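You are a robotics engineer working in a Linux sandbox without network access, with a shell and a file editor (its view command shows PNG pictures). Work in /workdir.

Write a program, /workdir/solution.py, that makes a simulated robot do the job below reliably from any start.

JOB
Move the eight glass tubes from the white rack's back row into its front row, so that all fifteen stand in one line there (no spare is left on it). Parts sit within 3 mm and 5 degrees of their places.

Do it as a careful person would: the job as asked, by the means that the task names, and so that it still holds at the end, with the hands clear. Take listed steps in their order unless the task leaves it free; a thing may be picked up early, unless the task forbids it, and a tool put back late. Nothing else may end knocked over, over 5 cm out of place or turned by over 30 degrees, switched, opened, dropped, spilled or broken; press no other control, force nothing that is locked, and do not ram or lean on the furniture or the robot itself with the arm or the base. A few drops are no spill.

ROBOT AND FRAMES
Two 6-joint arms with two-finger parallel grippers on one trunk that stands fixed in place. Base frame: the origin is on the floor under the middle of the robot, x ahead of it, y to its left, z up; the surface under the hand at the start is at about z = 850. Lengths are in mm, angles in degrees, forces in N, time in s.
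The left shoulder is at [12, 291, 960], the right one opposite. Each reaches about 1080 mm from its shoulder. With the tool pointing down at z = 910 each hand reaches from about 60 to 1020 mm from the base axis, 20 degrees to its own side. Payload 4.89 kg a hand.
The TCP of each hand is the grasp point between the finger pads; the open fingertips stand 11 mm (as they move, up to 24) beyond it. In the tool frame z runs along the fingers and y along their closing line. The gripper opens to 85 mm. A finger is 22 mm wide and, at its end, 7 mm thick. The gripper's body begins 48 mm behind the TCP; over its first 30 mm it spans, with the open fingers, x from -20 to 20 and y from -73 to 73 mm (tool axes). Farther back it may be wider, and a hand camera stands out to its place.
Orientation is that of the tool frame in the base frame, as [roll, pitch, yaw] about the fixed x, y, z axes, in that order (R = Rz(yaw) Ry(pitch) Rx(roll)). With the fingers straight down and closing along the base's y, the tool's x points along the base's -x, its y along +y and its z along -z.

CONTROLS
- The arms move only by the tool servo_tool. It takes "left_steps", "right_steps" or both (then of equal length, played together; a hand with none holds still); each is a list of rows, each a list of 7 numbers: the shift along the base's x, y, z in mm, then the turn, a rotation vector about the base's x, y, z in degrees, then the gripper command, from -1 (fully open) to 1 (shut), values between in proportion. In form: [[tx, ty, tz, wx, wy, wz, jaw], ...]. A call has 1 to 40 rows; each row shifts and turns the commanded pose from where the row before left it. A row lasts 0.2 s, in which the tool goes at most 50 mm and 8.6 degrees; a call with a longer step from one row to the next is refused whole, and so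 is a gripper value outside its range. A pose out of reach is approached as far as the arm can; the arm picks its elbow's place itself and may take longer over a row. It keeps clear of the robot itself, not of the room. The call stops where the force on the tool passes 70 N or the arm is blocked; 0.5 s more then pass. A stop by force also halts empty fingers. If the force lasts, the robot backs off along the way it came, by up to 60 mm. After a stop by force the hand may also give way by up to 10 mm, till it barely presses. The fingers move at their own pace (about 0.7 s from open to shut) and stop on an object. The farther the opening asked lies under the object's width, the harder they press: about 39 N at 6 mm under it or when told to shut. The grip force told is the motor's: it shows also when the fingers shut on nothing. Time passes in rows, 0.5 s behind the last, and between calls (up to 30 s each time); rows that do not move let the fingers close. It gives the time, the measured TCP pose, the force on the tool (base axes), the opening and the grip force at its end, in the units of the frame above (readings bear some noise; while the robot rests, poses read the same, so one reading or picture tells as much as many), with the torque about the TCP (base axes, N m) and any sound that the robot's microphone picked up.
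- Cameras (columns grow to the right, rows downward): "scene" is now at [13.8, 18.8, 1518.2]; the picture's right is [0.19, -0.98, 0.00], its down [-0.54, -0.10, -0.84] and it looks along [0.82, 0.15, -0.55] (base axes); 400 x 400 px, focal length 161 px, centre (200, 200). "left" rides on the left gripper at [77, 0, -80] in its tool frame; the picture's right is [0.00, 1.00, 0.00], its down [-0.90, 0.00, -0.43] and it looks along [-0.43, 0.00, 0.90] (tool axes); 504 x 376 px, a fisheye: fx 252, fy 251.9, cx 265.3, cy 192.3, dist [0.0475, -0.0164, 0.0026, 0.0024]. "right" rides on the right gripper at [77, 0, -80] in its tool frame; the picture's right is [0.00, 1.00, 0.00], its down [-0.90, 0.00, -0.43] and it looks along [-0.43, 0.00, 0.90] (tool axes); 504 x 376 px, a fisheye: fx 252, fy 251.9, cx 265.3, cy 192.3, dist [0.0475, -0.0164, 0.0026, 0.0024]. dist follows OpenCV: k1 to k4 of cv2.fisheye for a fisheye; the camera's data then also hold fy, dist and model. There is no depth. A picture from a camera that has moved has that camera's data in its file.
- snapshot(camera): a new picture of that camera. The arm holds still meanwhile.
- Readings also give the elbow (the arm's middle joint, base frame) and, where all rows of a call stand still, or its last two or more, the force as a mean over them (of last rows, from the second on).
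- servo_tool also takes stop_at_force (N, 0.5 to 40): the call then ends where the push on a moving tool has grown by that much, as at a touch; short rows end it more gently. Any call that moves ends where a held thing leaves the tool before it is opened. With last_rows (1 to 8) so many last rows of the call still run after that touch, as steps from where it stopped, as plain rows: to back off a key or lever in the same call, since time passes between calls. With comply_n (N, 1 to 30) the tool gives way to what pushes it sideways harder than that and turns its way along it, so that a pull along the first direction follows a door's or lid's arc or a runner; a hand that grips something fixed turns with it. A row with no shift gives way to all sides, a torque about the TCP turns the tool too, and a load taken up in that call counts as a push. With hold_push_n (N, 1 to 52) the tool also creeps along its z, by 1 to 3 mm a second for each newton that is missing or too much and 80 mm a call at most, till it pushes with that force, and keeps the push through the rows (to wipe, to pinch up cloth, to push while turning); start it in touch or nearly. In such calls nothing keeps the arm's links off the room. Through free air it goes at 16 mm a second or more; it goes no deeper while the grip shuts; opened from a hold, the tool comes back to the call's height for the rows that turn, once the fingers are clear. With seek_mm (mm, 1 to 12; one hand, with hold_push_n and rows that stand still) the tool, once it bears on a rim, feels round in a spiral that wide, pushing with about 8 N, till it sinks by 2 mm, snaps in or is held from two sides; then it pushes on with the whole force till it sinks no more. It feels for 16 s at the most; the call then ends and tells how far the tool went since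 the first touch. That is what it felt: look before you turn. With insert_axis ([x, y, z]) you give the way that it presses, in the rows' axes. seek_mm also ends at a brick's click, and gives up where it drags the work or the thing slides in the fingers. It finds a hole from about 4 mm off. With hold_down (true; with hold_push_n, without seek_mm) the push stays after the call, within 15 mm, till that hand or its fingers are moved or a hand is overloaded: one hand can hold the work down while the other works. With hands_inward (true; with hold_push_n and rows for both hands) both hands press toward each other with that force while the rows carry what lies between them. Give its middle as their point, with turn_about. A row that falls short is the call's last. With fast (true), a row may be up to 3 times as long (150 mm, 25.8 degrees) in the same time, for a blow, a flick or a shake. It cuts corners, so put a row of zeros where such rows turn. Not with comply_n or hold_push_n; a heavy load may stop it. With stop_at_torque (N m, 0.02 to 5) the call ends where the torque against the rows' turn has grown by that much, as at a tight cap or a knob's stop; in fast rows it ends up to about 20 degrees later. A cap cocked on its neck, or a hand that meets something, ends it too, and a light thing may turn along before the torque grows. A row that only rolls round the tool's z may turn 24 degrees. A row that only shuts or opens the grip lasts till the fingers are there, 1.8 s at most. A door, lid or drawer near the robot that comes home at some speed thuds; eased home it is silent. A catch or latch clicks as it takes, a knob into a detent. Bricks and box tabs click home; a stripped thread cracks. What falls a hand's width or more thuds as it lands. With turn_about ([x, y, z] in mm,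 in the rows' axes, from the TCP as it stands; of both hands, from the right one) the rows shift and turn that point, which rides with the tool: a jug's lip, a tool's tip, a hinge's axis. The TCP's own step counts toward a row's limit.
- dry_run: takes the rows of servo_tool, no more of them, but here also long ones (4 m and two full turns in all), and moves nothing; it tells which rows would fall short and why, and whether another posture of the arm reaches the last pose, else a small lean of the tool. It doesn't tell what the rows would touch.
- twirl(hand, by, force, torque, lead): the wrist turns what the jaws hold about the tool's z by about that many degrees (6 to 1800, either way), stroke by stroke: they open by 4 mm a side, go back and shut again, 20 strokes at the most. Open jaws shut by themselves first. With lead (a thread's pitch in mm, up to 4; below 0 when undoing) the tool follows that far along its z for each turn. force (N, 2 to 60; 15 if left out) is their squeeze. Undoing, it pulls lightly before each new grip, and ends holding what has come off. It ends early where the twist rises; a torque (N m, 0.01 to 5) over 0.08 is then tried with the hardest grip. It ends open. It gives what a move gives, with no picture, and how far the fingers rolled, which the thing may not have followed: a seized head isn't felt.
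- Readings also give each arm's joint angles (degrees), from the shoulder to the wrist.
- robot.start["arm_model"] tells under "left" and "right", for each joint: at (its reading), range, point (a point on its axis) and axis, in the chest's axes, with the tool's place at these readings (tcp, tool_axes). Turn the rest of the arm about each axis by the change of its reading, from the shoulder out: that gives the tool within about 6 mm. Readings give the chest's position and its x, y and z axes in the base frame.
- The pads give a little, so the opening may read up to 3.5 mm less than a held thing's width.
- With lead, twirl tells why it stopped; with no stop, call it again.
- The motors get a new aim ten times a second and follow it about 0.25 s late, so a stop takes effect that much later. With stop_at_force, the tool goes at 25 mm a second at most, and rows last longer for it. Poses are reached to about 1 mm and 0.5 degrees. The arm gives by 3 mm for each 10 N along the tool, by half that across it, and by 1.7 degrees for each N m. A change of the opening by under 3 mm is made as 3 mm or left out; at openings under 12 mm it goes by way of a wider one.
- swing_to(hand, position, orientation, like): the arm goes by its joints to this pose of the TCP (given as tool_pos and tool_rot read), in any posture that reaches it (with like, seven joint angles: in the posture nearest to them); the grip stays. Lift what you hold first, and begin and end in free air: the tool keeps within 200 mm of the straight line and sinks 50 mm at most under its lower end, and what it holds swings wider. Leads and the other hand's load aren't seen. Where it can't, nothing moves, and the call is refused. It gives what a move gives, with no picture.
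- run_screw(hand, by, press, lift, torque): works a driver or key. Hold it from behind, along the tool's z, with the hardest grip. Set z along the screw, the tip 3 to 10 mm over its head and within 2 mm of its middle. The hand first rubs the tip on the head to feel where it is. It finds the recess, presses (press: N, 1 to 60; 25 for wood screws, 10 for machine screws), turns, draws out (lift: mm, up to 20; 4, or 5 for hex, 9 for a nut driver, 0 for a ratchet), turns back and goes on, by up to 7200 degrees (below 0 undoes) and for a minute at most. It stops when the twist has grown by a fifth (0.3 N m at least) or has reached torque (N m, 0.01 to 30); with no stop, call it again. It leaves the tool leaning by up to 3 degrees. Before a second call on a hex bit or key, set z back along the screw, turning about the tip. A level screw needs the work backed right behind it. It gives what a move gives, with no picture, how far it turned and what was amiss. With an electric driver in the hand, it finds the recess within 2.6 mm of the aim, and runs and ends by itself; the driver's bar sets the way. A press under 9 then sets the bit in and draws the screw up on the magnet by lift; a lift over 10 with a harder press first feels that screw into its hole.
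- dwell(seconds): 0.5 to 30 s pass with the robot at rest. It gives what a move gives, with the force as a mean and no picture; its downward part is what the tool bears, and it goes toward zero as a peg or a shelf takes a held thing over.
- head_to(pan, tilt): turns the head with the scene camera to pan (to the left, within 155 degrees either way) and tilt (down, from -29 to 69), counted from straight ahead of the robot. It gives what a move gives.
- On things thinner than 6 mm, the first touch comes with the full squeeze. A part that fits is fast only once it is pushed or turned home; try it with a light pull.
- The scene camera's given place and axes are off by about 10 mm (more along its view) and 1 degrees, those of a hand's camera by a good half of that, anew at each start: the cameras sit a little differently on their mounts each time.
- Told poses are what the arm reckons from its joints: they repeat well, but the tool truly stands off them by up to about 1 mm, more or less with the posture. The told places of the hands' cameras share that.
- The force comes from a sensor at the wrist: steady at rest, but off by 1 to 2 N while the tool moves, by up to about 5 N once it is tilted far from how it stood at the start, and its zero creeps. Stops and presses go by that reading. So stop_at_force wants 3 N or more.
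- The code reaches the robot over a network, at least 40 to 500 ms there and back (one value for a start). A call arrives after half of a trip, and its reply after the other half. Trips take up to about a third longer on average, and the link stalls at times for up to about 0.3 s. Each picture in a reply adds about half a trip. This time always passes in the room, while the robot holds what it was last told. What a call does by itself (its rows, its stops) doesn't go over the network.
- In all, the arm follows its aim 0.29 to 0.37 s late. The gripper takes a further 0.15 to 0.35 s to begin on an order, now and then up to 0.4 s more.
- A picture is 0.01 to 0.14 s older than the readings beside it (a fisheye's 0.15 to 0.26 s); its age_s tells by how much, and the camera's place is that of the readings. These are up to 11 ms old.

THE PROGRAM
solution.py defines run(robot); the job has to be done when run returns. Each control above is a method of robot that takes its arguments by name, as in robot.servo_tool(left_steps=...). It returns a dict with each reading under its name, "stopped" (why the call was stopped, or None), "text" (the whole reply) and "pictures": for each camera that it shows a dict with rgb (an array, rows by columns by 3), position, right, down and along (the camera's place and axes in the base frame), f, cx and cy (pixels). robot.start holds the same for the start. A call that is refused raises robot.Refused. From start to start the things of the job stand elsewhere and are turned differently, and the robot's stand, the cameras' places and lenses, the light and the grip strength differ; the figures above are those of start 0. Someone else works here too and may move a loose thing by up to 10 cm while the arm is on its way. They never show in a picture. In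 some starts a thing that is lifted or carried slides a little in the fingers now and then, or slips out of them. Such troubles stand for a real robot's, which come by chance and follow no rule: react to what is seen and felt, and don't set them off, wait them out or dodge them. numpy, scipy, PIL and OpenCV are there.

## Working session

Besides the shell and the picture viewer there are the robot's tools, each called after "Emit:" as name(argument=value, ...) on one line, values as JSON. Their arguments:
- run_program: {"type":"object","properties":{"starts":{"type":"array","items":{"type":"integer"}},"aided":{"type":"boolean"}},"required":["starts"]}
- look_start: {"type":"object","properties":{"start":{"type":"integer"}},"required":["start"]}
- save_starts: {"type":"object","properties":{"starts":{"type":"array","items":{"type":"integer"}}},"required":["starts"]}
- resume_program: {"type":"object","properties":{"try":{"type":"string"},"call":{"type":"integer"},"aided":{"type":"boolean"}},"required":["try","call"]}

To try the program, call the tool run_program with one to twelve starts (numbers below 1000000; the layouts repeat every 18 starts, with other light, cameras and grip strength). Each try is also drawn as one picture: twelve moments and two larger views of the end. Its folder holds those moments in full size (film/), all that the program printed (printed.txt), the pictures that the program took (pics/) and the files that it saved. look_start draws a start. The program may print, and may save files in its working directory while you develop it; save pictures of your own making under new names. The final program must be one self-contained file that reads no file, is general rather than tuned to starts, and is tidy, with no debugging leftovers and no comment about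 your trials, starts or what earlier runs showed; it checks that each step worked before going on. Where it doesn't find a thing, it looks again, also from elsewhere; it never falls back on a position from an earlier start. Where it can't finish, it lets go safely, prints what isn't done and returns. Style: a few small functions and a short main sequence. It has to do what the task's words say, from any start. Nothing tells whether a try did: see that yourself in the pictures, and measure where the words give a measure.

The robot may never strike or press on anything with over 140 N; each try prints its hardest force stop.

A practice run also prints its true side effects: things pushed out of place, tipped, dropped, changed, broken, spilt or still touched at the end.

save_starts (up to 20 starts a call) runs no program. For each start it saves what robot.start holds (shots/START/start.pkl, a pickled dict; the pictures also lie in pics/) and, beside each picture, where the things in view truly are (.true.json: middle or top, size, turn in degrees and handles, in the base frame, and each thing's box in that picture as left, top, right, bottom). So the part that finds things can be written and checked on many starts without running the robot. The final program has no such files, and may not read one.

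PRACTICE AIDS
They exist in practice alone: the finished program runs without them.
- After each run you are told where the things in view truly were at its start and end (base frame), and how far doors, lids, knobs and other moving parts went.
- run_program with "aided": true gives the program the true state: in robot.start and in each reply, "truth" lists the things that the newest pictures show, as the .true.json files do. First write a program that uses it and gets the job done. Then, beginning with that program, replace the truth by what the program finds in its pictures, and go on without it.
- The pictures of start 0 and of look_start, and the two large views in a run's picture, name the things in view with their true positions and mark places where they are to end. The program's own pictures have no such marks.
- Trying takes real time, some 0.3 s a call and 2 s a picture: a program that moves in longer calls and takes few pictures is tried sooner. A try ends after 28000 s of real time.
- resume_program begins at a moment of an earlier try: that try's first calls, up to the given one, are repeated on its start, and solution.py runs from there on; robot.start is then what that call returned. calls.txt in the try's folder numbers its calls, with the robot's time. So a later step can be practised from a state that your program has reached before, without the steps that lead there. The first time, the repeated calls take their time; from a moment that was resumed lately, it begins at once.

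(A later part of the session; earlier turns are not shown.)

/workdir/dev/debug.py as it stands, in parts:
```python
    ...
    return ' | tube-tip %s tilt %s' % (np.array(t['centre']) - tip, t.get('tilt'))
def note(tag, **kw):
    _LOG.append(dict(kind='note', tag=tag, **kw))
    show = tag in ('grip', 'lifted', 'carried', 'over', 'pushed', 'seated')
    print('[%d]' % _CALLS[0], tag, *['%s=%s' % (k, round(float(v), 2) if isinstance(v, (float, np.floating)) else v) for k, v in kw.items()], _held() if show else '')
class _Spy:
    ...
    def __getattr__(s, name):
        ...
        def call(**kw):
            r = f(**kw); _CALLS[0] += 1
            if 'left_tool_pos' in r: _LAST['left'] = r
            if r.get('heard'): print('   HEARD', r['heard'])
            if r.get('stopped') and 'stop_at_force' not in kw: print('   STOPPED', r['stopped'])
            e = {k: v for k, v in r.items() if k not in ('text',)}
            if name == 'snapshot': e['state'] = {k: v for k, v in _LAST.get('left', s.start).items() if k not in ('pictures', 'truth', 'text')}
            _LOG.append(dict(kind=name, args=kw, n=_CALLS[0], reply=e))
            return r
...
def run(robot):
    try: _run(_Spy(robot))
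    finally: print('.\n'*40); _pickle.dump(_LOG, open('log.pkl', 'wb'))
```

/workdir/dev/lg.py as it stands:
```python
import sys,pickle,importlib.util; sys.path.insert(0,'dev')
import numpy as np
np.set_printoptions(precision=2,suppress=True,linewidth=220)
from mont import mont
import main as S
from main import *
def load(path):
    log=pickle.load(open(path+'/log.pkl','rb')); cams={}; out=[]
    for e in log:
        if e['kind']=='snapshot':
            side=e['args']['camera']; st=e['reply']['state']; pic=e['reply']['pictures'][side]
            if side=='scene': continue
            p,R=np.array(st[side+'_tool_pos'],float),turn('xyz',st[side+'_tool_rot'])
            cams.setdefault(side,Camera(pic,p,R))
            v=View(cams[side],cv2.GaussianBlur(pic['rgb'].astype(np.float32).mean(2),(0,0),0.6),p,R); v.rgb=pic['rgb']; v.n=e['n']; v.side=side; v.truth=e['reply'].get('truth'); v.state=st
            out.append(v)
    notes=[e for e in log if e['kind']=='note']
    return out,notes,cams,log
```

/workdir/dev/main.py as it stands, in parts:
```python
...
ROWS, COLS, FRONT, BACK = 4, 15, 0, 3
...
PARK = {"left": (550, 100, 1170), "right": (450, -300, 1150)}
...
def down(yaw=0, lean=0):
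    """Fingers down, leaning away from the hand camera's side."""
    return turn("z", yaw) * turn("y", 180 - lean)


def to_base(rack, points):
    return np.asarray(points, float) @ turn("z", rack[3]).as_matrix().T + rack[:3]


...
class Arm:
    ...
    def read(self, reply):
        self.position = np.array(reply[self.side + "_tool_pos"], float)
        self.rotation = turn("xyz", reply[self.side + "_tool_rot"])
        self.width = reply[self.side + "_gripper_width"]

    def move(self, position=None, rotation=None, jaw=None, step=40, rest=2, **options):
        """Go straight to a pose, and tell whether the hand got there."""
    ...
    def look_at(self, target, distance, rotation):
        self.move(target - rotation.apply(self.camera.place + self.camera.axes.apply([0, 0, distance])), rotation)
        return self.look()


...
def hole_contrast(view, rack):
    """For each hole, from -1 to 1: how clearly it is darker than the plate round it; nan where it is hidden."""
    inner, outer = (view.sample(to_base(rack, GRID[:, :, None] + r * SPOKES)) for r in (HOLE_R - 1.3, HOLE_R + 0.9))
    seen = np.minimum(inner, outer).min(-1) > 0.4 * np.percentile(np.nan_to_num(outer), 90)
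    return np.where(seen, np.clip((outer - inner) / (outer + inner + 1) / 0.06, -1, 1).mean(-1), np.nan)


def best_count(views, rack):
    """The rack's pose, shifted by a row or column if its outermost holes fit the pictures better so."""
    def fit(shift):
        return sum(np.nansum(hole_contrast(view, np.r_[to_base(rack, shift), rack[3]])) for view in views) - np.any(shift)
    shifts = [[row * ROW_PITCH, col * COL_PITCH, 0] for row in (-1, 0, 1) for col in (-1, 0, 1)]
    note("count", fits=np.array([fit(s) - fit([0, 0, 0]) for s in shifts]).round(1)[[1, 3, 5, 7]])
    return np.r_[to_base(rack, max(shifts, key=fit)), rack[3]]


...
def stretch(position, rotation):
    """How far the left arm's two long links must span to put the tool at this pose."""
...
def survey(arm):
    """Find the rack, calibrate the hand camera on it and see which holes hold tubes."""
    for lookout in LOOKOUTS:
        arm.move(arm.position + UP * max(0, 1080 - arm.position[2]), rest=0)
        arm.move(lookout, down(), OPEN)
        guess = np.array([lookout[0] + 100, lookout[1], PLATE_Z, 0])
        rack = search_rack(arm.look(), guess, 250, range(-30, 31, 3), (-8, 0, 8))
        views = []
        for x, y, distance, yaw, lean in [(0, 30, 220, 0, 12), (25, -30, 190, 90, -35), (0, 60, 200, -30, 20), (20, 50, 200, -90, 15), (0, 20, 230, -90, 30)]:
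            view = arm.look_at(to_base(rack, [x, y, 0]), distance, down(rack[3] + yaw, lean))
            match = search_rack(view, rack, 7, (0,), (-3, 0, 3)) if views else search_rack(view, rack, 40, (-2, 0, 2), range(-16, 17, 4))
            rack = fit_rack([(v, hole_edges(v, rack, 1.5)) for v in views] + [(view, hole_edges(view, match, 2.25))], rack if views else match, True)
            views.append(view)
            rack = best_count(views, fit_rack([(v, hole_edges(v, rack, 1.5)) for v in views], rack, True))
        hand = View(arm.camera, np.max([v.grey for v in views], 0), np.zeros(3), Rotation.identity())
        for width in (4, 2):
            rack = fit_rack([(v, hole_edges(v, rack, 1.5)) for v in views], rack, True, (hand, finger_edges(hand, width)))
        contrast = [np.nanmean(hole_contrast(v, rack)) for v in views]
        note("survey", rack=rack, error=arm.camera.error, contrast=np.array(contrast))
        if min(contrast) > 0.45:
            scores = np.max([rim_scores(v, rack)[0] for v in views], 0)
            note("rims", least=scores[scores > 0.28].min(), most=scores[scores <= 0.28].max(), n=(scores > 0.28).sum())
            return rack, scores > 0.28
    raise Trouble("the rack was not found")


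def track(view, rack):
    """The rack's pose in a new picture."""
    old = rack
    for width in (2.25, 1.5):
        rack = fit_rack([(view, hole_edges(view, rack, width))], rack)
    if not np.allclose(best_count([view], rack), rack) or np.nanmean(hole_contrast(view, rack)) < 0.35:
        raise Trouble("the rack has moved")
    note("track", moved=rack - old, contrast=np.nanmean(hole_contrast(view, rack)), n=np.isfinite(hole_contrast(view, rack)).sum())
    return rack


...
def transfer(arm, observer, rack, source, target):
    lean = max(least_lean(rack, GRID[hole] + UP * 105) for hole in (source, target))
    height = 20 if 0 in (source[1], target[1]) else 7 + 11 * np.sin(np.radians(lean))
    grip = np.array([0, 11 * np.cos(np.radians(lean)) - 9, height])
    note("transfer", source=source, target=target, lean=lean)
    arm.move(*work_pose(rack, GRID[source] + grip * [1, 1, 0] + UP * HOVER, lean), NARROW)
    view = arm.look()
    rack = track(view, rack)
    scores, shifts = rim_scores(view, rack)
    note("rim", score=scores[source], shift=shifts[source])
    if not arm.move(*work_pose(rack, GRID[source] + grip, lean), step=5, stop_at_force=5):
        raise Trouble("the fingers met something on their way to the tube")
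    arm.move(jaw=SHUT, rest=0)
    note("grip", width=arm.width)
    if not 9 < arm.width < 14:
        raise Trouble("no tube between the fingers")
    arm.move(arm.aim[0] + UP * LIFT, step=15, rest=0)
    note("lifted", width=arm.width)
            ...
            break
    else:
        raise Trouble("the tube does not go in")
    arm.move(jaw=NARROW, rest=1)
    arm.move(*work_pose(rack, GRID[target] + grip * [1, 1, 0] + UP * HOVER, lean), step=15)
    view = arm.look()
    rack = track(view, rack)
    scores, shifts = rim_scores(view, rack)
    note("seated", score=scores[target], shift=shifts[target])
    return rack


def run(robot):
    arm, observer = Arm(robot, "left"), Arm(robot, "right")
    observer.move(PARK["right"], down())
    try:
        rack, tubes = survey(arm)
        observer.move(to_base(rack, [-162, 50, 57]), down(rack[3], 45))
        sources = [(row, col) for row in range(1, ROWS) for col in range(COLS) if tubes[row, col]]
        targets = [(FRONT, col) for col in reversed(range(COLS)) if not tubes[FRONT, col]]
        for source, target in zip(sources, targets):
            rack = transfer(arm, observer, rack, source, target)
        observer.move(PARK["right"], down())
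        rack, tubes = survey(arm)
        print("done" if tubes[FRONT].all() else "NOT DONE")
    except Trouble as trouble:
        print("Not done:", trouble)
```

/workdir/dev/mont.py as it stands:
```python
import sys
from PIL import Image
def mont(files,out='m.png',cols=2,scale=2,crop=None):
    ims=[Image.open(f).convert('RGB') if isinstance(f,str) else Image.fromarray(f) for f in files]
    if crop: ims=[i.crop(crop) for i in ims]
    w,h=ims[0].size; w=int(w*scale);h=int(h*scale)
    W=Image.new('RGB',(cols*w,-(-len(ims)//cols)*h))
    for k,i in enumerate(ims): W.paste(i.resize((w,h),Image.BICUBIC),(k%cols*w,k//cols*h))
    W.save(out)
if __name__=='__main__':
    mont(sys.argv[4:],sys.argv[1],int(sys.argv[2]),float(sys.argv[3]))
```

```bash
cd /workdir && python3 - <<'E'
s=open('dev/main.py').read()
s=s.replace('''[(0, 30, 220, 0, 12), (25, -30, 190, 90, -35), (0, 60, 200, -30, 20), (20, 50, 200, -90, 15), (0, 20, 230, -90, 30)]:
''','''[(0, 30, 220, 0, 20), (0, 50, 200, -20, 20), (0, 50, 200, -50, 20), (20, 50, 200, -90, 15), (0, 20, 230, -90, 30), (25, -20, 190, 90, -35)]:
            if yaw > 0:
                arm.move(PARK["left"], down(), rest=0)
                arm.move(PARK["left"], down(rack[3] + yaw, lean), rest=0)
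''')
s=s.replace('''        observer.move(to_base(rack, [-162''','''        arm.move(PARK["left"], down(), rest=0)
        arm.move(to_base(rack, [0, 130, 130]), down(rack[3] - 90, 30), rest=0)
        observer.move(to_base(rack, [-162''')
s=s.replace('''        self.move(target - rotation.apply(self.camera.place + self.camera.axes.apply([0, 0, distance])), rotation)
''','''        position = target - rotation.apply(self.camera.place + self.camera.axes.apply([0, 0, distance]))
        while stretch(position, rotation) > 800:
            position += [-4, 3, 0]
        self.move(position, rotation)
''')
s=s.replace("if not np.allclose(best_count([view], rack), rack) or np.nanmean","if np.nanmean")
s=s.replace('''    note("count", fits=np.array([fit(s) - fit([0, 0, 0]) for s in shifts]).round(1)[[1, 3, 5, 7]])\n''','')
s=s.replace('''n=np.isfinite(hole_contrast(view, rack)).sum())''','''n=np.isfinite(hole_contrast(view, rack)).sum(), rows=np.nanmean(hole_contrast(view, rack), 1))''')
s=s.replace('''    note("rim", score=scores[source], shift=shifts[source])''','''    note("rim", front=scores[FRONT].round(1))''')
s=s.replace('''    note("seated", score=scores[target], shift=shifts[target])''','''    note("seated", back=scores[BACK, :9].round(1))''')
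open('dev/main.py','w').write(s)
d=open('dev/debug.py').read()
d=d.replace("print('.\\n'*40); ","_summary(); ")
d=d.replace("    print('[%d]' % _CALLS[0]","    _say('[%d]' % _CALLS[0]").replace("print('   HEARD', r['heard'])","_say('   HEARD', r['heard']); print('HEARD', _CALLS[0], r['heard'])").replace("print('   STOPPED', r['stopped'])","_say('   STOPPED', r['stopped']); print('STOPPED', _CALLS[0], r['stopped'])")
d=d.replace("def note(","""def _say(*a):
    with open('notes.txt', 'a') as f: print(*a, file=f)
def _summary():
    N = [e for e in _LOG if e['kind'] == 'note']
    print('pushes', sum(e['tag'] == 'pushed' for e in N), 'grips', sum(e['tag'] == 'grip' for e in N), 'rims', [(round(float(e['least']), 2), round(float(e['most']), 2), int(e['n'])) for e in N if e['tag'] == 'rims'])
def note(""")
d=d.replace("            e = {k","            if any('reach' in k for k in r): _say('   OUT OF REACH'); print('REACH', _CALLS[0])\n            e = {k")
open('dev/debug.py','w').write(d)
E
cat dev/main.py dev/debug.py > solution.py; cat dev/debug.py
```

```text
# ---- development hooks
import pickle as _pickle
np.set_printoptions(precision=2, suppress=True, linewidth=220)
_LOG = []; _LAST = {}; _CALLS = [0]
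def _tubes(reply): return [t for t in reply.get('truth') or [] if 'glass' in t['name']]
def _held():
    r = _LAST.get('left')
    if not r or not _tubes(r): return ''
    p = np.array(r['left_tool_pos']); R = turn('xyz', r['left_tool_rot']); tip = p + 24 * R.apply(UP)
    t = min(_tubes(r), key=lambda t: np.linalg.norm((np.array(t['centre']) - tip + [0, 0, 30]) * [1, 1, .3]))
    return ' | tube-tip %s tilt %s' % (np.array(t['centre']) - tip, t.get('tilt'))
def _say(*a):
    with open('notes.txt', 'a') as f: print(*a, file=f)
def _summary():
    N = [e for e in _LOG if e['kind'] == 'note']
    print('pushes', sum(e['tag'] == 'pushed' for e in N), 'grips', sum(e['tag'] == 'grip' for e in N), 'rims', [(round(float(e['least']), 2), round(float(e['most']), 2), int(e['n'])) for e in N if e['tag'] == 'rims'])
def note(tag, **kw):
    _LOG.append(dict(kind='note', tag=tag, **kw))
    show = tag in ('grip', 'lifted', 'carried', 'over', 'pushed', 'seated')
    _say('[%d]' % _CALLS[0], tag, *['%s=%s' % (k, round(float(v), 2) if isinstance(v, (float, np.floating)) else v) for k, v in kw.items()], _held() if show else '')
class _Spy:
    def __init__(s, robot): s._r = robot; s.start = robot.start; s.Refused = robot.Refused
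    def __getattr__(s, name):
        f = getattr(s._r, name)
        def call(**kw):
            r = f(**kw); _CALLS[0] += 1
            if 'left_tool_pos' in r: _LAST['left'] = r
            if r.get('heard'): _say('   HEARD', r['heard']); print('HEARD', _CALLS[0], r['heard'])
            if r.get('stopped') and 'stop_at_force' not in kw: _say('   STOPPED', r['stopped']); print('STOPPED', _CALLS[0], r['stopped'])
            if any('reach' in k for k in r): _say('   OUT OF REACH'); print('REACH', _CALLS[0])
            e = {k: v for k, v in r.items() if k not in ('text',)}
            if name == 'snapshot': e['state'] = {k: v for k, v in _LAST.get('left', s.start).items() if k not in ('pictures', 'truth', 'text')}
            _LOG.append(dict(kind=name, args=kw, n=_CALLS[0], reply=e))
            return r
        return call
_run = run
def run(robot):
    try: _run(_Spy(robot))
    finally: _summary(); _pickle.dump(_LOG, open('log.pkl', 'wb'))
```

Emit:
run_program(starts=[1,2,4,6,7,8,10,11], aided=true)

```text
start 1: the program ran to its end; ended at 252 s after 167 calls; force stops 0; side effects: none; picture: runs/009_start1/film.png
truly, at the start (base frame, mm): glass test tube middle [697.0, 57.0, 937.0], turned -90.0 degrees; glass test tube middle [697.0, 41.0, 937.0], turned -90.0 degrees; glass test tube middle [697.0, 26.0, 937.0], turned -90.0 degrees; glass test tube middle [697.0, 11.0, 937.0], turned -90.0 degrees; glass test tube middle [697.0, -4.0, 937.0], turned -90.0 degrees; glass test tube middle [697.0, -20.0, 937.0], turned -90.0 degrees; glass test tube middle [697.0, -35.0, 937.0], turned -90.0 degrees; glass test tube middle [697.0, -50.0, 937.0], turned -90.0 degrees; glass test tube middle [632.0, -65.0, 937.0], turned -90.0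 degrees; glass test tube middle [632.0, -80.0, 937.0], turned -90.0 degrees; glass test tube middle [632.0, -95.0, 937.0], turned -90.0 degrees; glass test tube middle [632.0, -111.0, 937.0], turned -90.0 degrees; glass test tube middle [632.0, -126.0, 937.0], turned -90.0 degrees; glass test tube middle [632.0, -141.0, 937.0], turned -90.0 degrees; glass test tube middle [633.0, -156.0, 937.0], turned -90.0 degrees; glass test tube middle [685.0, 497.0, 905.0], turned -85.0 degrees
truly, at the end (base frame, mm): glass test tube middle [630.0, -50.0, 937.0], turned -90.0 degrees; glass test tube middle [632.0, -35.0, 937.0], turned -90.0 degrees; glass test tube middle [630.0, -21.0, 937.0], turned -89.0 degrees; glass test tube middle [630.0, -6.0, 937.0], turned -89.0 degrees; glass test tube middle [630.0, 11.0, 937.0], turned -90.0 degrees; glass test tube middle [630.0, 26.0, 937.0], turned -90.0 degrees; glass test tube middle [631.0, 41.0, 937.0], turned -90.0 degrees; glass test tube middle [630.0, 56.0, 937.0], turned -89.0 degrees; glass test tube middle [632.0, -66.0, 937.0], turned -90.0 degrees; glass test tube middle [632.0, -81.0, 937.0], turned -90.0 degrees; glass test tube middle [632.0, -96.0, 937.0], turned -90.0 degrees; glass test tube middle [632.0, -111.0, 937.0], turned -90.0 degrees; glass test tube middle [632.0, -126.0, 937.0], turned -90.0 degrees; glass test tube middle [632.0, -141.0, 937.0], turned -90.0 degrees; glass test tube middle [633.0, -157.0, 937.0], turned -90.0 degrees; glass test tube middle [685.0, 497.0, 905.0], turned -85.0 degrees
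done
pushes 12 grips 8 rims [(0.77, 0.14, 15), (0.62, 0.17, 15)]

start 2: the program ran to its end; ended at 289 s after 167 calls; force stops 0; side effects: none; picture: runs/009_start2/film.png
truly, at the start (base frame, mm): glass test tube middle [847.0, 6.0, 937.0], turned -90.0 degrees; glass test tube middle [847.0, -9.0, 937.0], turned -90.0 degrees; glass test tube middle [847.0, -24.0, 937.0], turned -90.0 degrees; glass test tube middle [847.0, -39.0, 937.0], turned -90.0 degrees; glass test tube middle [847.0, -54.0, 937.0], turned -90.0 degrees; glass test tube middle [847.0, -70.0, 937.0], turned -90.0 degrees; glass test tube middle [847.0, -85.0, 937.0], turned -90.0 degrees; glass test tube middle [782.0, -115.0, 937.0], turned -90.0 degrees; glass test tube middle [782.0, -131.0, 937.0], turned -90.0 degrees; glass test tube middle [782.0, -146.0, 937.0], turned -90.0 degrees; glass test tube middle [782.0, -161.0, 937.0], turned -90.0 degrees; glass test tube middle [782.0, -176.0, 937.0], turned -90.0 degrees; glass test tube middle [782.0, -192.0, 937.0], turned -90.0 degrees; glass test tube middle [782.0, -206.0, 937.0], turned -90.0 degrees; glass test tube middle [846.0, 368.0, 905.0], turned -64.0 degrees; tube stopper middle [812.0, 381.0, 957.0], turned -64.0 degrees
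truly, at the end (base frame, mm): glass test tube middle [782.0, -99.0, 937.0], turned -90.0 degrees; glass test tube middle [782.0, -84.0, 937.0], turned -90.0 degrees; glass test tube middle [782.0, -70.0, 937.0], turned -90.0 degrees; glass test tube middle [782.0, -54.0, 937.0], turned -88.0 degrees; glass test tube middle [781.0, -39.0, 937.0], turned -90.0 degrees; glass test tube middle [782.0, -24.0, 937.0], turned -90.0 degrees; glass test tube middle [782.0, -8.0, 937.0], turned -90.0 degrees; glass test tube middle [781.0, 7.0, 937.0], turned -90.0 degrees; glass test tube middle [782.0, -115.0, 937.0], turned -90.0 degrees; glass test tube middle [782.0, -130.0, 937.0], turned -90.0 degrees; glass test tube middle [782.0, -145.0, 937.0], turned -90.0 degrees; glass test tube middle [782.0, -160.0, 937.0], turned -90.0 degrees; glass test tube middle [782.0, -175.0, 937.0], turned -90.0 degrees; glass test tube middle [782.0, -191.0, 937.0], turned -90.0 degrees; glass test tube middle [783.0, -207.0, 937.0], turned -90.0 degrees; glass test tube middle [823.0, 415.0, 905.0], turned -64.0 degrees
done
pushes 12 grips 8 rims [(0.59, 0.16, 15), (0.32, 0.18, 15)]

start 4: the program ran to its end; ended at 265 s after 159 calls; force stops 0; side effects: none; picture: runs/009_start4/film.png
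truly, at the start (base frame, mm): glass test tube middle [797.0, 30.0, 937.0], turned -90.0 degrees; glass test tube middle [797.0, 15.0, 937.0], turned -90.0 degrees; glass test tube middle [797.0, 0.0, 937.0], turned -90.0 degrees; glass test tube middle [732.0, -15.0, 937.0], turned -90.0 degrees; glass test tube middle [732.0, -31.0, 937.0], turned -90.0 degrees; glass test tube middle [732.0, -46.0, 937.0], turned -90.0 degrees; glass test tube middle [732.0, -61.0, 937.0], turned -90.0 degrees; glass test tube middle [732.0, -76.0, 937.0], turned -90.0 degrees; glass test tube middle [732.0, -92.0, 937.0], turned -90.0 degrees; glass test tube middle [732.0, -106.0, 937.0], turned -90.0 degrees; glass test tube middle [785.0, 395.0, 905.0], turned -117.0 degrees; glass test tube middle [762.0, 348.0, 905.0], turned -117.0 degrees; tube stopper middle [752.0, 384.0, 957.0], turned -117.0 degrees; blank tube middle [716.0, 314.0, 905.0], turned -117.0 degrees; tube stopper middle [763.0, 407.0, 957.0], turned -117.0 degrees; sample tube middle [740.0, 360.0, 905.0], turned -117.0 degrees
truly, at the end (base frame, mm): glass test tube middle [731.0, 0.0, 937.0], turned -90.0 degrees; glass test tube middle [731.0, 15.0, 937.0], turned -90.0 degrees; glass test tube middle [731.0, 30.0, 937.0], turned -90.0 degrees; glass test tube middle [731.0, 46.0, 937.0], turned -90.0 degrees; glass test tube middle [732.0, 61.0, 937.0], turned -90.0 degrees; glass test tube middle [732.0, 76.0, 937.0], turned -90.0 degrees; glass test tube middle [732.0, 91.0, 937.0], turned -90.0 degrees; glass test tube middle [732.0, 107.0, 937.0], turned -90.0 degrees; glass test tube middle [732.0, -15.0, 937.0], turned -90.0 degrees; glass test tube middle [732.0, -30.0, 937.0], turned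 -90.0 degrees; glass test tube middle [732.0, -45.0, 937.0], turned -90.0 degrees; glass test tube middle [732.0, -61.0, 937.0], turned -90.0 degrees; glass test tube middle [732.0, -76.0, 937.0], turned -90.0 degrees; glass test tube middle [732.0, -91.0, 937.0], turned -90.0 degrees; glass test tube middle [732.0, -106.0, 937.0], turned -90.0 degrees; glass test tube middle [785.0, 395.0, 905.0], turned -117.0 degrees
done
pushes 8 grips 8 rims [(0.51, 0.14, 15), (0.32, 0.12, 15)]

start 6: the program ran to its end; ended at 285 s after 159 calls; force stops 0; side effects: none; picture: runs/009_start6/film.png
truly, at the start (base frame, mm): glass test tube middle [747.0, 106.0, 937.0], turned -90.0 degrees; glass test tube middle [747.0, 91.0, 937.0], turned -90.0 degrees; glass test tube middle [747.0, 76.0, 937.0], turned -90.0 degrees; glass test tube middle [747.0, 61.0, 937.0], turned -90.0 degrees; glass test tube middle [747.0, 46.0, 937.0], turned -90.0 degrees; glass test tube middle [747.0, 30.0, 937.0], turned -90.0 degrees; glass test tube middle [747.0, 15.0, 937.0], turned -90.0 degrees; glass test tube middle [747.0, 0.0, 937.0], turned -90.0 degrees; glass test tube middle [682.0, -15.0, 937.0], turned -90.0 degrees; glass test tube middle [682.0, -31.0, 937.0], turned -90.0 degrees; glass test tube middle [682.0, -46.0, 937.0], turned -90.0 degrees; glass test tube middle [682.0, -61.0, 937.0], turned -90.0 degrees; glass test tube middle [682.0, -76.0, 937.0], turned -90.0 degrees; glass test tube middle [682.0, -92.0, 937.0], turned -90.0 degrees; glass test tube middle [682.0, -106.0, 937.0], turned -90.0 degrees; glass test tube middle [765.0, 498.0, 905.0], turned -114.0 degrees
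truly, at the end (base frame, mm): glass test tube middle [682.0, 0.0, 937.0], turned -90.0 degrees; glass test tube middle [682.0, 15.0, 937.0], turned -90.0 degrees; glass test tube middle [680.0, 31.0, 937.0], turned -90.0 degrees; glass test tube middle [682.0, 45.0, 937.0], turned -89.0 degrees; glass test tube middle [682.0, 61.0, 937.0], turned -90.0 degrees; glass test tube middle [680.0, 76.0, 937.0], turned -90.0 degrees; glass test tube middle [680.0, 91.0, 937.0], turned -90.0 degrees; glass test tube middle [681.0, 107.0, 937.0], turned -90.0 degrees; glass test tube middle [682.0, -15.0, 937.0], turned -90.0 degrees; glass test tube middle [682.0, -30.0, 937.0], turned -90.0 degrees; glass test tube middle [682.0, -45.0, 937.0], turned -90.0 degrees; glass test tube middle [682.0, -61.0, 937.0], turned -90.0 degrees; glass test tube middle [682.0, -76.0, 937.0], turned -90.0 degrees; glass test tube middle [682.0, -91.0, 937.0], turned -90.0 degrees; glass test tube middle [682.0, -106.0, 937.0], turned -90.0 degrees; glass test tube middle [765.0, 498.0, 905.0], turned -114.0 degrees
done
pushes 8 grips 8 rims [(0.77, 0.16, 15), (0.56, 0.21, 15)]

start 7: the program ran to its end; ended at 289 s after 161 calls; force stops 0; side effects: none; picture: runs/009_start7/film.png
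truly, at the start (base frame, mm): glass test tube middle [797.0, 6.0, 937.0], turned -90.0 degrees; glass test tube middle [797.0, -9.0, 937.0], turned -90.0 degrees; glass test tube middle [797.0, -24.0, 937.0], turned -90.0 degrees; glass test tube middle [797.0, -39.0, 937.0], turned -90.0 degrees; glass test tube middle [797.0, -54.0, 937.0], turned -90.0 degrees; glass test tube middle [797.0, -70.0, 937.0], turned -90.0 degrees; glass test tube middle [797.0, -85.0, 937.0], turned -90.0 degrees; glass test tube middle [797.0, -100.0, 937.0], turned -90.0 degrees; glass test tube middle [732.0, -115.0, 937.0], turned -90.0 degrees; glass test tube middle [732.0, -131.0, 937.0], turned -90.0 degrees; glass test tube middle [732.0, -146.0, 937.0], turned -90.0 degrees; glass test tube middle [732.0, -161.0, 937.0], turned -90.0 degrees; glass test tube middle [732.0, -176.0, 937.0], turned -90.0 degrees; glass test tube middle [732.0, -192.0, 937.0], turned -90.0 degrees; glass test tube middle [732.0, -206.0, 937.0], turned -90.0 degrees; glass test tube middle [804.0, 362.0, 905.0], turned -82.0 degrees
truly, at the end (base frame, mm): glass test tube middle [731.0, -100.0, 937.0], turned -90.0 degrees; glass test tube middle [732.0, -85.0, 937.0], turned -90.0 degrees; glass test tube middle [732.0, -70.0, 937.0], turned -90.0 degrees; glass test tube middle [732.0, -54.0, 937.0], turned -90.0 degrees; glass test tube middle [732.0, -39.0, 937.0], turned -89.0 degrees; glass test tube middle [732.0, -24.0, 937.0], turned -90.0 degrees; glass test tube middle [732.0, -9.0, 937.0], turned -90.0 degrees; glass test tube middle [732.0, 6.0, 937.0], turned -90.0 degrees; glass test tube middle [733.0, -115.0, 937.0], turned -90.0 degrees; glass test tube middle [733.0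, -130.0, 937.0], turned -90.0 degrees; glass test tube middle [733.0, -146.0, 937.0], turned -90.0 degrees; glass test tube middle [733.0, -161.0, 937.0], turned -90.0 degrees; glass test tube middle [733.0, -176.0, 937.0], turned -90.0 degrees; glass test tube middle [733.0, -191.0, 937.0], turned -90.0 degrees; glass test tube middle [733.0, -207.0, 937.0], turned -90.0 degrees; glass test tube middle [811.0, 311.0, 905.0], turned -82.0 degrees
done
pushes 9 grips 8 rims [(0.59, 0.15, 15), (0.54, 0.08, 15)]

start 8: the program ran to its end; ended at 269 s after 161 calls; force stops 0; side effects: none; picture: runs/009_start8/film.png
truly, at the start (base frame, mm): glass test tube middle [797.0, 106.0, 937.0], turned -90.0 degrees; glass test tube middle [797.0, 91.0, 937.0], turned -90.0 degrees; glass test tube middle [797.0, 76.0, 937.0], turned -90.0 degrees; glass test tube middle [732.0, -15.0, 937.0], turned -90.0 degrees; glass test tube middle [732.0, -31.0, 937.0], turned -90.0 degrees; glass test tube middle [732.0, -46.0, 937.0], turned -90.0 degrees; glass test tube middle [732.0, -61.0, 937.0], turned -90.0 degrees; glass test tube middle [732.0, -76.0, 937.0], turned -90.0 degrees; glass test tube middle [732.0, -92.0, 937.0], turned -90.0 degrees; glass test tube middle [732.0, -106.0, 937.0], turned -90.0 degrees; glass test tube middle [751.0, 413.0, 905.0], turned -73.0 degrees; glass test tube middle [766.0, 363.0, 905.0], turned -73.0 degrees; tube stopper middle [734.0, 382.0, 957.0], turned -73.0 degrees; tube stopper middle [726.0, 407.0, 957.0], turned -73.0 degrees; tube stopper middle [719.0, 432.0, 957.0], turned -73.0 degrees; blank tube middle [756.0, 307.0, 905.0], turned -73.0 degrees
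truly, at the end (base frame, mm): glass test tube middle [731.0, 0.0, 937.0], turned -90.0 degrees; glass test tube middle [731.0, 15.0, 937.0], turned -90.0 degrees; glass test tube middle [731.0, 30.0, 937.0], turned -90.0 degrees; glass test tube middle [730.0, 46.0, 937.0], turned -90.0 degrees; glass test tube middle [731.0, 61.0, 937.0], turned -90.0 degrees; glass test tube middle [731.0, 76.0, 937.0], turned -90.0 degrees; glass test tube middle [732.0, 91.0, 937.0], turned -90.0 degrees; glass test tube middle [732.0, 106.0, 937.0], turned -90.0 degrees; glass test tube middle [732.0, -15.0, 937.0], turned -90.0 degrees; glass test tube middle [732.0, -30.0, 937.0], turned -90.0 degrees; glass test tube middle [732.0, -46.0, 937.0], turned -90.0 degrees; glass test tube middle [732.0, -61.0, 937.0], turned -90.0 degrees; glass test tube middle [732.0, -76.0, 937.0], turned -90.0 degrees; glass test tube middle [732.0, -91.0, 937.0], turned -90.0 degrees; glass test tube middle [732.0, -106.0, 937.0], turned -90.0 degrees; glass test tube middle [766.0, 363.0, 905.0], turned -73.0 degrees
done
pushes 9 grips 8 rims [(0.6, 0.16, 15), (0.35, 0.23, 15)]

start 10: the program ran to its end; ended at 142 s after 69 calls; force stops 4, the hardest at 101 N; side effects: none; picture: runs/009_start10/film.png
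truly, at the start (base frame, mm): glass test tube middle [847.0, 156.0, 937.0], turned -90.0 degrees; glass test tube middle [847.0, 141.0, 937.0], turned -90.0 degrees; glass test tube middle [847.0, 126.0, 937.0], turned -90.0 degrees; glass test tube middle [847.0, 111.0, 937.0], turned -90.0 degrees; glass test tube middle [847.0, 96.0, 937.0], turned -90.0 degrees; glass test tube middle [847.0, 80.0, 937.0], turned -90.0 degrees; glass test tube middle [847.0, 65.0, 937.0], turned -90.0 degrees; glass test tube middle [847.0, 50.0, 937.0], turned -90.0 degrees; glass test tube middle [782.0, 35.0, 937.0], turned -90.0 degrees; glass test tube middle [782.0, 19.0, 937.0], turned -90.0 degrees; glass test tube middle [782.0, 4.0, 937.0], turned -90.0 degrees; glass test tube middle [782.0, -11.0, 937.0], turned -90.0 degrees; glass test tube middle [782.0, -26.0, 937.0], turned -90.0 degrees; glass test tube middle [782.0, -42.0, 937.0], turned -90.0 degrees; glass test tube middle [783.0, -56.0, 937.0], turned -90.0 degrees; blank tube middle [822.0, 431.0, 905.0], turned -106.0 degrees
truly, at the end (base frame, mm): glass test tube middle [847.0, 156.0, 937.0], turned -90.0 degrees; glass test tube middle [847.0, 141.0, 937.0], turned -90.0 degrees; glass test tube middle [847.0, 126.0, 937.0], turned -90.0 degrees; glass test tube middle [847.0, 111.0, 937.0], turned -90.0 degrees; glass test tube middle [847.0, 96.0, 937.0], turned -90.0 degrees; glass test tube middle [847.0, 80.0, 937.0], turned -90.0 degrees; glass test tube middle [847.0, 65.0, 937.0], turned -90.0 degrees; glass test tube middle [847.0, 50.0, 937.0], turned -90.0 degrees; glass test tube middle [782.0, 35.0, 937.0], turned -90.0 degrees; glass test tube middle [782.0, 19.0, 937.0],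 turned -90.0 degrees; glass test tube middle [782.0, 4.0, 937.0], turned -90.0 degrees; glass test tube middle [782.0, -11.0, 937.0], turned -90.0 degrees; glass test tube middle [782.0, -26.0, 937.0], turned -90.0 degrees; glass test tube middle [782.0, -42.0, 937.0], turned -90.0 degrees; glass test tube middle [783.0, -56.0, 937.0], turned -90.0 degrees; glass test tube middle [875.0, 523.0, 905.0], turned -106.0 degrees
REACH 22
REACH 24
STOPPED 26 stopped in row 6 (left hand): the force on the tool passed its limit at 88 N (the readings are from after the stop) (hand on the other arm); the commanded pose is now the measured one
STOPPED 28 stopped in row 7 (left hand): the force on the tool passed its limit at 86 N (the readings are from after the stop) (hand on the other arm); the commanded pose is now the measured one
STOPPED 30 stopped in row 4 (left hand): the force on the tool passed its limit at 101 N (the readings are from after the stop) (hand on the other arm); the commanded pose is now the measured one
STOPPED 32 stopped in row 4 (left hand): the force on the tool passed its limit at 92 N (the readings are from after the stop) (hand on the other arm); the commanded pose is now the measured one
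Not done: the rack was not found
pushes 0 grips 0 rims []

start 11: the program ran to its end; ended at 273 s after 163 calls; force stops 0; side effects: none; picture: runs/009_start11/film.png
truly, at the start (base frame, mm): glass test tube middle [847.0, 56.0, 937.0], turned -90.0 degrees; glass test tube middle [847.0, 41.0, 937.0], turned -90.0 degrees; glass test tube middle [782.0, -65.0, 937.0], turned -90.0 degrees; glass test tube middle [782.0, -81.0, 937.0], turned -90.0 degrees; glass test tube middle [782.0, -96.0, 937.0], turned -90.0 degrees; glass test tube middle [782.0, -111.0, 937.0], turned -90.0 degrees; glass test tube middle [782.0, -126.0, 937.0], turned -90.0 degrees; glass test tube middle [782.0, -142.0, 937.0], turned -90.0 degrees; glass test tube middle [782.0, -156.0, 937.0], turned -90.0 degrees; glass test tube middle [875.0, 483.0, 905.0], turned -95.0 degrees; blank tube middle [841.0, 382.0, 905.0], turned -95.0 degrees; tube stopper middle [848.0, 461.0, 957.0], turned -95.0 degrees; sample tube middle [846.0, 434.0, 905.0], turned -95.0 degrees; tube stopper middle [851.0, 487.0, 957.0], turned -95.0 degrees; sample tube middle [848.0, 460.0, 905.0], turned -95.0 degrees
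truly, at the end (base frame, mm): glass test tube middle [781.0, -50.0, 937.0], turned -90.0 degrees; glass test tube middle [781.0, -35.0, 937.0], turned -90.0 degrees; glass test tube middle [782.0, -20.0, 937.0], turned -90.0 degrees; glass test tube middle [781.0, -4.0, 937.0], turned -90.0 degrees; glass test tube middle [780.0, 11.0, 937.0], turned -90.0 degrees; glass test tube middle [780.0, 26.0, 937.0], turned -90.0 degrees; glass test tube middle [780.0, 41.0, 937.0], turned -90.0 degrees; glass test tube middle [780.0, 56.0, 937.0], turned -90.0 degrees; glass test tube middle [782.0, -65.0, 937.0], turned -90.0 degrees; glass test tube middle [782.0, -80.0, 937.0], turned -90.0 degrees; glass test tube middle [782.0, -96.0, 937.0], turned -90.0 degrees; glass test tube middle [782.0, -111.0, 937.0], turned -90.0 degrees; glass test tube middle [782.0, -126.0, 937.0], turned -90.0 degrees; glass test tube middle [782.0, -141.0, 937.0], turned -90.0 degrees; glass test tube middle [782.0, -156.0, 937.0], turned -90.0 degrees; glass test tube middle [875.0, 483.0, 905.0], turned -95.0 degrees
NOT DONE
pushes 10 grips 8 rims [(0.62, 0.15, 15), (0.47, 0.25, 14)]
```

```bash
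cd /workdir && cat runs/009_start10/notes.txt | cut -c1-200; python3 - <<'E'
import sys; sys.path.insert(0,'/workdir/dev')
from lg import *
V,N,C,L=load('runs/009_start10')
print([v.n for v in V])
mont([v.rgb for v in V[:8]],cols=4,scale=1)
E
```

```text
[18] survey rack=[814.16  41.11 953.03   0.91] error=[ -4.17  -1.98 -11.83   0.35   0.57  -0.4 ] contrast=[0.15 0.21 0.35 0.81 0.71 0.46] 
   OUT OF REACH
   OUT OF REACH
   STOPPED stopped in row 6 (left hand): the force on the tool passed its limit at 88 N (the readings are from after the stop) (hand on the other arm); the commanded pose is now the measured one
   STOPPED stopped in row 7 (left hand): the force on the tool passed its limit at 86 N (the readings are from after the stop) (hand on the other arm); the commanded pose is now the measured one
   STOPPED stopped in row 4 (left hand): the force on the tool passed its limit at 101 N (the readings are from after the stop) (hand on the other arm); the commanded pose is now the measured one
   STOPPED stopped in row 4 (left hand): the force on the tool passed its limit at 92 N (the readings are from after the stop) (hand on the other arm); the commanded pose is now the measured one
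[35] survey rack=[ 467.53 -287.69  953.14    2.73] error=[ 3.24 -1.58 -2.09  0.04  0.62  0.66] contrast=[ 0.08  0.07  0.06  0.04  0.01 -0.03] 
[52] survey rack=[814.4   41.25 953.83   0.93] error=[ -3.53  -2.16 -10.36  -0.04   0.62  -0.53] contrast=[0.08 0.18 0.33 0.82 0.71 0.38] 
[69] survey rack=[813.8   40.7  952.36   0.5 ] error=[ -2.63  -2.04 -12.3    0.08   0.54   0.06] contrast=[0.06 0.23 0.39 0.75 0.63 0.62] 
[4, 6, 8, 10, 12, 14, 18, 21, 23, 25, 27, 29, 31, 35, 38, 40, 42, 44, 46, 48, 52, 55, 57, 59, 61, 63, 65, 69]
```

View /workdir/m.png

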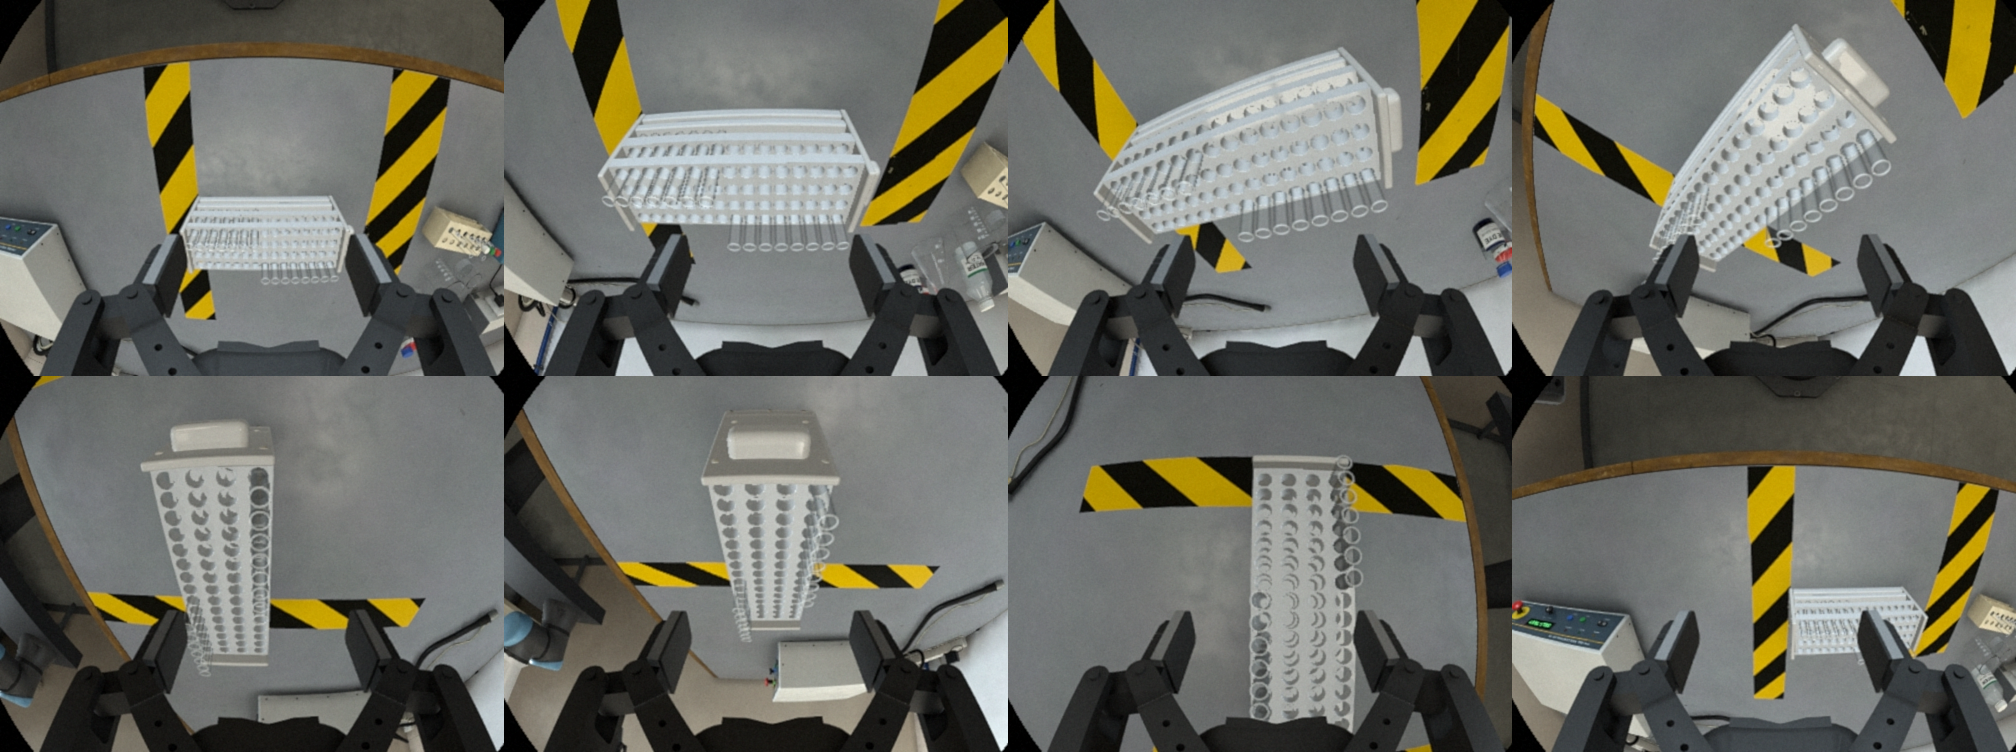

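```bash
cd /workdir && for s in 2 11; do grep -E "rim |seated" runs/009_start$s/notes.txt | cut -c1-110; done; grep track runs/009_start2/notes.txt | cut -c1-120; grep -B1 -A5 -h "pushed left=.* [5-9][0-9]\.[0-9]* *\]" runs/009_start{1,2}/notes.txt | grep -E "over|pushed"
```

```text
[23] rim front=[-0.3 -0.2 -0.4 -0.   0.  -0.   0.  -0.2 -0.3 -0.3 -0.1 -0.2 -0.3 -0.4 -0.2] 
[36] seated back=[-0.1  1.   1.   1.   1.   1.   0.9  1.  -0. ]  | tube-tip [ -0.24  -1.26 -68.75] tilt 1
[38] rim front=[-0.  -0.3 -0.3  0.1 -0.   0.   0.   0.4 -0.4 -0.3 -0.4 -0.  -0.1 -0.4 -0.1] 
[51] seated back=[ 0.  -0.   1.   1.   0.9  0.9  0.9  0.9 -0.1]  | tube-tip [ -0.14  -2.46 -68.75] tilt 1
[53] rim front=[ 0.  -0.4 -0.3 -0.  -0.   0.1  0.4  0.1 -0.  -0.2 -0.4 -0.2 -0.6 -0.2 -0.5] 
[72] seated back=[-0.   0.  -0.2  0.8  0.9  0.7  0.7  0.7 -0. ]  | tube-tip [ -1.66  -2.36 -70.54] tilt 0
[74] rim front=[-0.  -0.2 -0.2 -0.2 -0.2  0.7  0.4  0.3  0.2  0.1 -0.1 -0.3 -0.2 -0.6 -0.4] 
[87] seated back=[-0.  -0.  -0.2 -0.2  0.8  0.7  0.6  0.6 -0. ]  | tube-tip [  0.54  -0.96 -69.74] tilt 1
[89] rim front=[-0.  -0.3  0.  -0.1  0.9  0.6  0.3  0.1  0.1 -0.1 -0.1 -0.1 -0.4 -0.2 -0.3] 
[102] seated back=[-0.  -0.2 -0.1 -0.  -0.1  0.4  0.2 -0.1 -0.7]  | tube-tip [ -0.31  -0.47 -69.02] tilt 1
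[104] rim front=[ 0.  -0.  -0.3  0.9  0.9  0.7  0.4  0.3  0.1  0.1 -0.  -0.1 -0.1 -0.3 -0.3] 
[117] seated back=[-0.3 -0.2 -0.  -0.  -0.  -0.1  0.1 -0.4 -0.4]  | tube-tip [ -0.31  -0.87 -68.52] tilt 0
[119] rim front=[ 0.  -0.   0.9  0.8  0.9  0.6  0.3  0.1 -0.  -0.1 -0.1 -0.2 -0.2 -0.2 -0.4] 
[134] seated back=[ 0.  -0.  -0.  -0.1 -0.4 -0.4 -0.1 -0.  -0. ]  | tube-tip [  0.8   -0.77 -70.61] tilt 2
[136] rim front=[-0.1  1.   0.9  1.   0.9  0.6  0.5  0.3  0.2 -0.  -0.2 -0.2 -0.2 -0.2 -0.2] 
[149] seated back=[ 0.   0.  -0.1 -0.5 -0.5 -0.2 -0.1 -0.  -0.1]  | tube-tip [ -0.33  -0.01 -69.67] tilt 1
[23] rim front=[-0.   0.   0.1 -0.3 -0.3 -0.3 -0.2 -0.4  0.1 -0.1 -0.1 -0.  -0.2 -0.6 -0.5] 
[36] seated back=[-0.   1.   1.   1.   1.   1.   1.   1.  -0.2]  | tube-tip [  0.2   -1.79 -69.42] tilt 0
[38] rim front=[-0.  -0.  -0.2 -0.1 -0.2 -0.1 -0.1  0.1 -0.3 -0.2 -0.1 -0.1 -0.  -0.1 -0.5] 
[51] seated back=[-0.  -0.   1.   1.   1.   1.   0.9  0.9 -0. ]  | tube-tip [  0.64  -0.55 -68.86] tilt 1
[53] rim front=[-0.  -0.  -0.  -0.2 -0.2 -0.1  0.7  0.6 -0.1 -0.2 -0.3 -0.  -0.  -0.  -0.1] 
[66] seated back=[-0.  -0.  -0.3  1.   1.   1.   0.9  0.9 -0. ]  | tube-tip [ -0.22  -1.15 -68.36] tilt 1
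[68] rim front=[-0.1 -0.   0.  -0.2 -0.1  0.7  0.5  0.6  0.1 -0.1 -0.3 -0.  -0.1  0.1 -0.1] 
[81] seated back=[-0.  -0.   0.  -0.1  0.9  0.9  0.8  0.9 -0. ]  | tube-tip [  1.63  -0.26 -69.95] tilt 1
[83] rim front=[-0.1 -0.1 -0.1 -0.1  1.   0.9  0.7  0.7  0.4  0.4 -0.  -0.2 -0.2 -0.1  0.1] 
[96] seated back=[-0.1  0.  -0.  -0.1 -0.1  0.8  0.7  0.7 -0. ]  | tube-tip [ -0.07  -0.26 -69.55] tilt 1
[98] rim front=[-0.1 -0.  -0.   1.   0.8  0.8  0.7  0.7  0.5  0.3  0.3 -0.3 -0.2 -0.5 -0.2] 
[113] seated back=[ 0.   0.  -0.1 -0.1 -0.  -0.1  0.5  0.4 -0.1]  | tube-tip [  0.4   -0.5  -69.22] tilt 1
[115] rim front=[-0.  -0.1  1.   1.   1.   0.9  0.8  0.8  0.6  0.4  0.3  0.2 -0.2 -0.3 -0.5] 
[128] seated back=[ 0.  -0.4  0.1 -0.1 -0.  -0.1 -0.2  0.2 -0.3]  | tube-tip [ -0.3   -0.9  -68.72] tilt 1
[130] rim front=[-0.1  1.   1.   1.   0.8  0.9  0.8  0.7  0.6  0.5  0.4  0.2  0.1 -0.2 -0.2] 
[145] seated back=[-0.1 -0.1 -0.  -0.  -0.  -0.  -0.4 -0.7 -0.3]  | tube-tip [  0.07  -0.3  -70.16] tilt 1
[23] track moved=[ 0.04  0.06  0.   -0.02] contrast=0.52 n=40 rows=[0.82 0.82 0.7  0.09] 
[30] track moved=[-0.24 -0.29  0.    0.03] contrast=0.79 n=56 rows=[0.55 0.85 0.82 0.92] 
[36] track moved=[ 0.    0.09  0.   -0.  ] contrast=0.76 n=53 rows=[0.49 0.88 0.84 0.85] 
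[38] track moved=[0.04 0.56 0.   0.  ] contrast=0.58 n=42 rows=[0.83 0.86 0.71 0.21] 
[45] track moved=[ 0.41 -0.14  0.    0.02] contrast=0.76 n=60 rows=[0.52 0.86 0.83 0.85] 
[51] track moved=[-0.36 -0.39  0.   -0.02] contrast=0.75 n=53 rows=[0.48 0.89 0.87 0.83] 
[53] track moved=[ 0.04  0.85  0.   -0.03] contrast=0.58 n=48 rows=[0.78 0.85 0.68 0.18] 
[60] track moved=[ 0.01 -0.83  0.    0.  ] contrast=0.73 n=60 rows=[0.44 0.84 0.83 0.8 ] 
[72] track moved=[ 0.   -0.42  0.    0.02] contrast=0.73 n=55 rows=[0.43 0.9  0.85 0.79] 
[74] track moved=[0.16 0.47 0.   0.05] contrast=0.7 n=50 rows=[0.82 0.92 0.8  0.35] 
[81] track moved=[-0.21  0.29  0.   -0.  ] contrast=0.72 n=60 rows=[0.4  0.86 0.83 0.8 ] 
[87] track moved=[-0.07 -0.49  0.   -0.02] contrast=0.72 n=51 rows=[0.4  0.91 0.89 0.76] 
[89] track moved=[0.15 0.04 0.   0.04] contrast=0.65 n=58 rows=[0.7  0.83 0.77 0.32] 
[96] track moved=[-0.1   0.19  0.   -0.04] contrast=0.69 n=60 rows=[0.32 0.85 0.82 0.76] 
[102] track moved=[ 0.    0.36  0.   -0.02] contrast=0.6 n=54 rows=[0.26 0.81 0.78 0.63] 
[104] track moved=[-0.   -0.81  0.    0.08] contrast=0.71 n=59 rows=[0.75 0.84 0.82 0.43] 
[111] track moved=[-0.25  0.92  0.   -0.09] contrast=0.62 n=60 rows=[0.16 0.8  0.78 0.74] 
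[117] track moved=[ 0.1  -0.02  0.    0.05] contrast=0.49 n=52 rows=[0.1  0.69 0.73 0.56] 
[119] track moved=[ 0.24 -0.85  0.   -0.01] contrast=0.71 n=60 rows=[0.73 0.82 0.79 0.48] 
[126] track moved=[ 0.23  0.97  0.   -0.06] contrast=0.57 n=60 rows=[0.21 0.72 0.71 0.65] 
[134] track moved=[-0.29  0.72  0.    0.09] contrast=0.44 n=59 rows=[0.1  0.59 0.59 0.5 ] 
[136] track moved=[ 0.42 -1.85  0.   -0.  ] contrast=0.76 n=57 rows=[0.73 0.82 0.82 0.66] 
[143] track moved=[-0.35  1.43  0.    0.04] contrast=0.53 n=60 rows=[0.12 0.69 0.67 0.62] 
[149] track moved=[-0.03  0.43  0.   -0.15] contrast=0.43 n=58 rows=[0.02 0.58 0.6  0.53] 
[77] over  | tube-tip [ -0.13  -2.77 -21.96] tilt 1
[78] pushed left=[ 0.5   0.14 57.84]  | tube-tip [ -0.13  -2.97 -22.26] tilt 1
[80] pushed left=[-0.5  -0.56 58.04]  | tube-tip [ -0.13  -2.32 -22.45] tilt 1
[82] pushed left=[ 0.8  -0.26 57.94]  | tube-tip [  0.57  -2.57 -22.36] tilt 1
[84] pushed left=[-0.6   0.34 -0.06]  | tube-tip [ -0.03  -3.17 -22.36] tilt 0
[98] over  | tube-tip [  0.13  -0.99 -23.87] tilt 0
[99] pushed left=[ 0.09 -0.03 59.14]  | tube-tip [  0.33  -0.89 -23.57] tilt 0
[101] pushed left=[-0.31 -0.73  0.14]  | tube-tip [ -0.27  -1.19 -23.57] tilt 0
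[62] over  | tube-tip [ -0.8   -2.56 -25.44] tilt 0
[63] pushed left=[ 1.09  0.62 57.38]  | tube-tip [ -0.6   -2.86 -25.74] tilt 0
[65] pushed left=[-0.71 -0.08 57.58]  | tube-tip [ -0.9   -2.24 -25.89] tilt 0
[67] pushed left=[ 0.39 -0.38 57.78]  | tube-tip [ -0.    -1.94 -26.09] tilt 0
[69] pushed left=[-0.71 -0.08 -0.32]  | tube-tip [  0.1   -2.24 -25.99] tilt 0
[128] over  | tube-tip [ -1.13   0.09 -27.69] tilt 0
[129] pushed left=[ 1.27  0.14 58.41]  | tube-tip [ -0.89   0.19 -28.29] tilt 0
[131] pushed left=[-0.53 -0.86  0.11]  | tube-tip [ -0.13   0.19 -27.99] tilt 0
```

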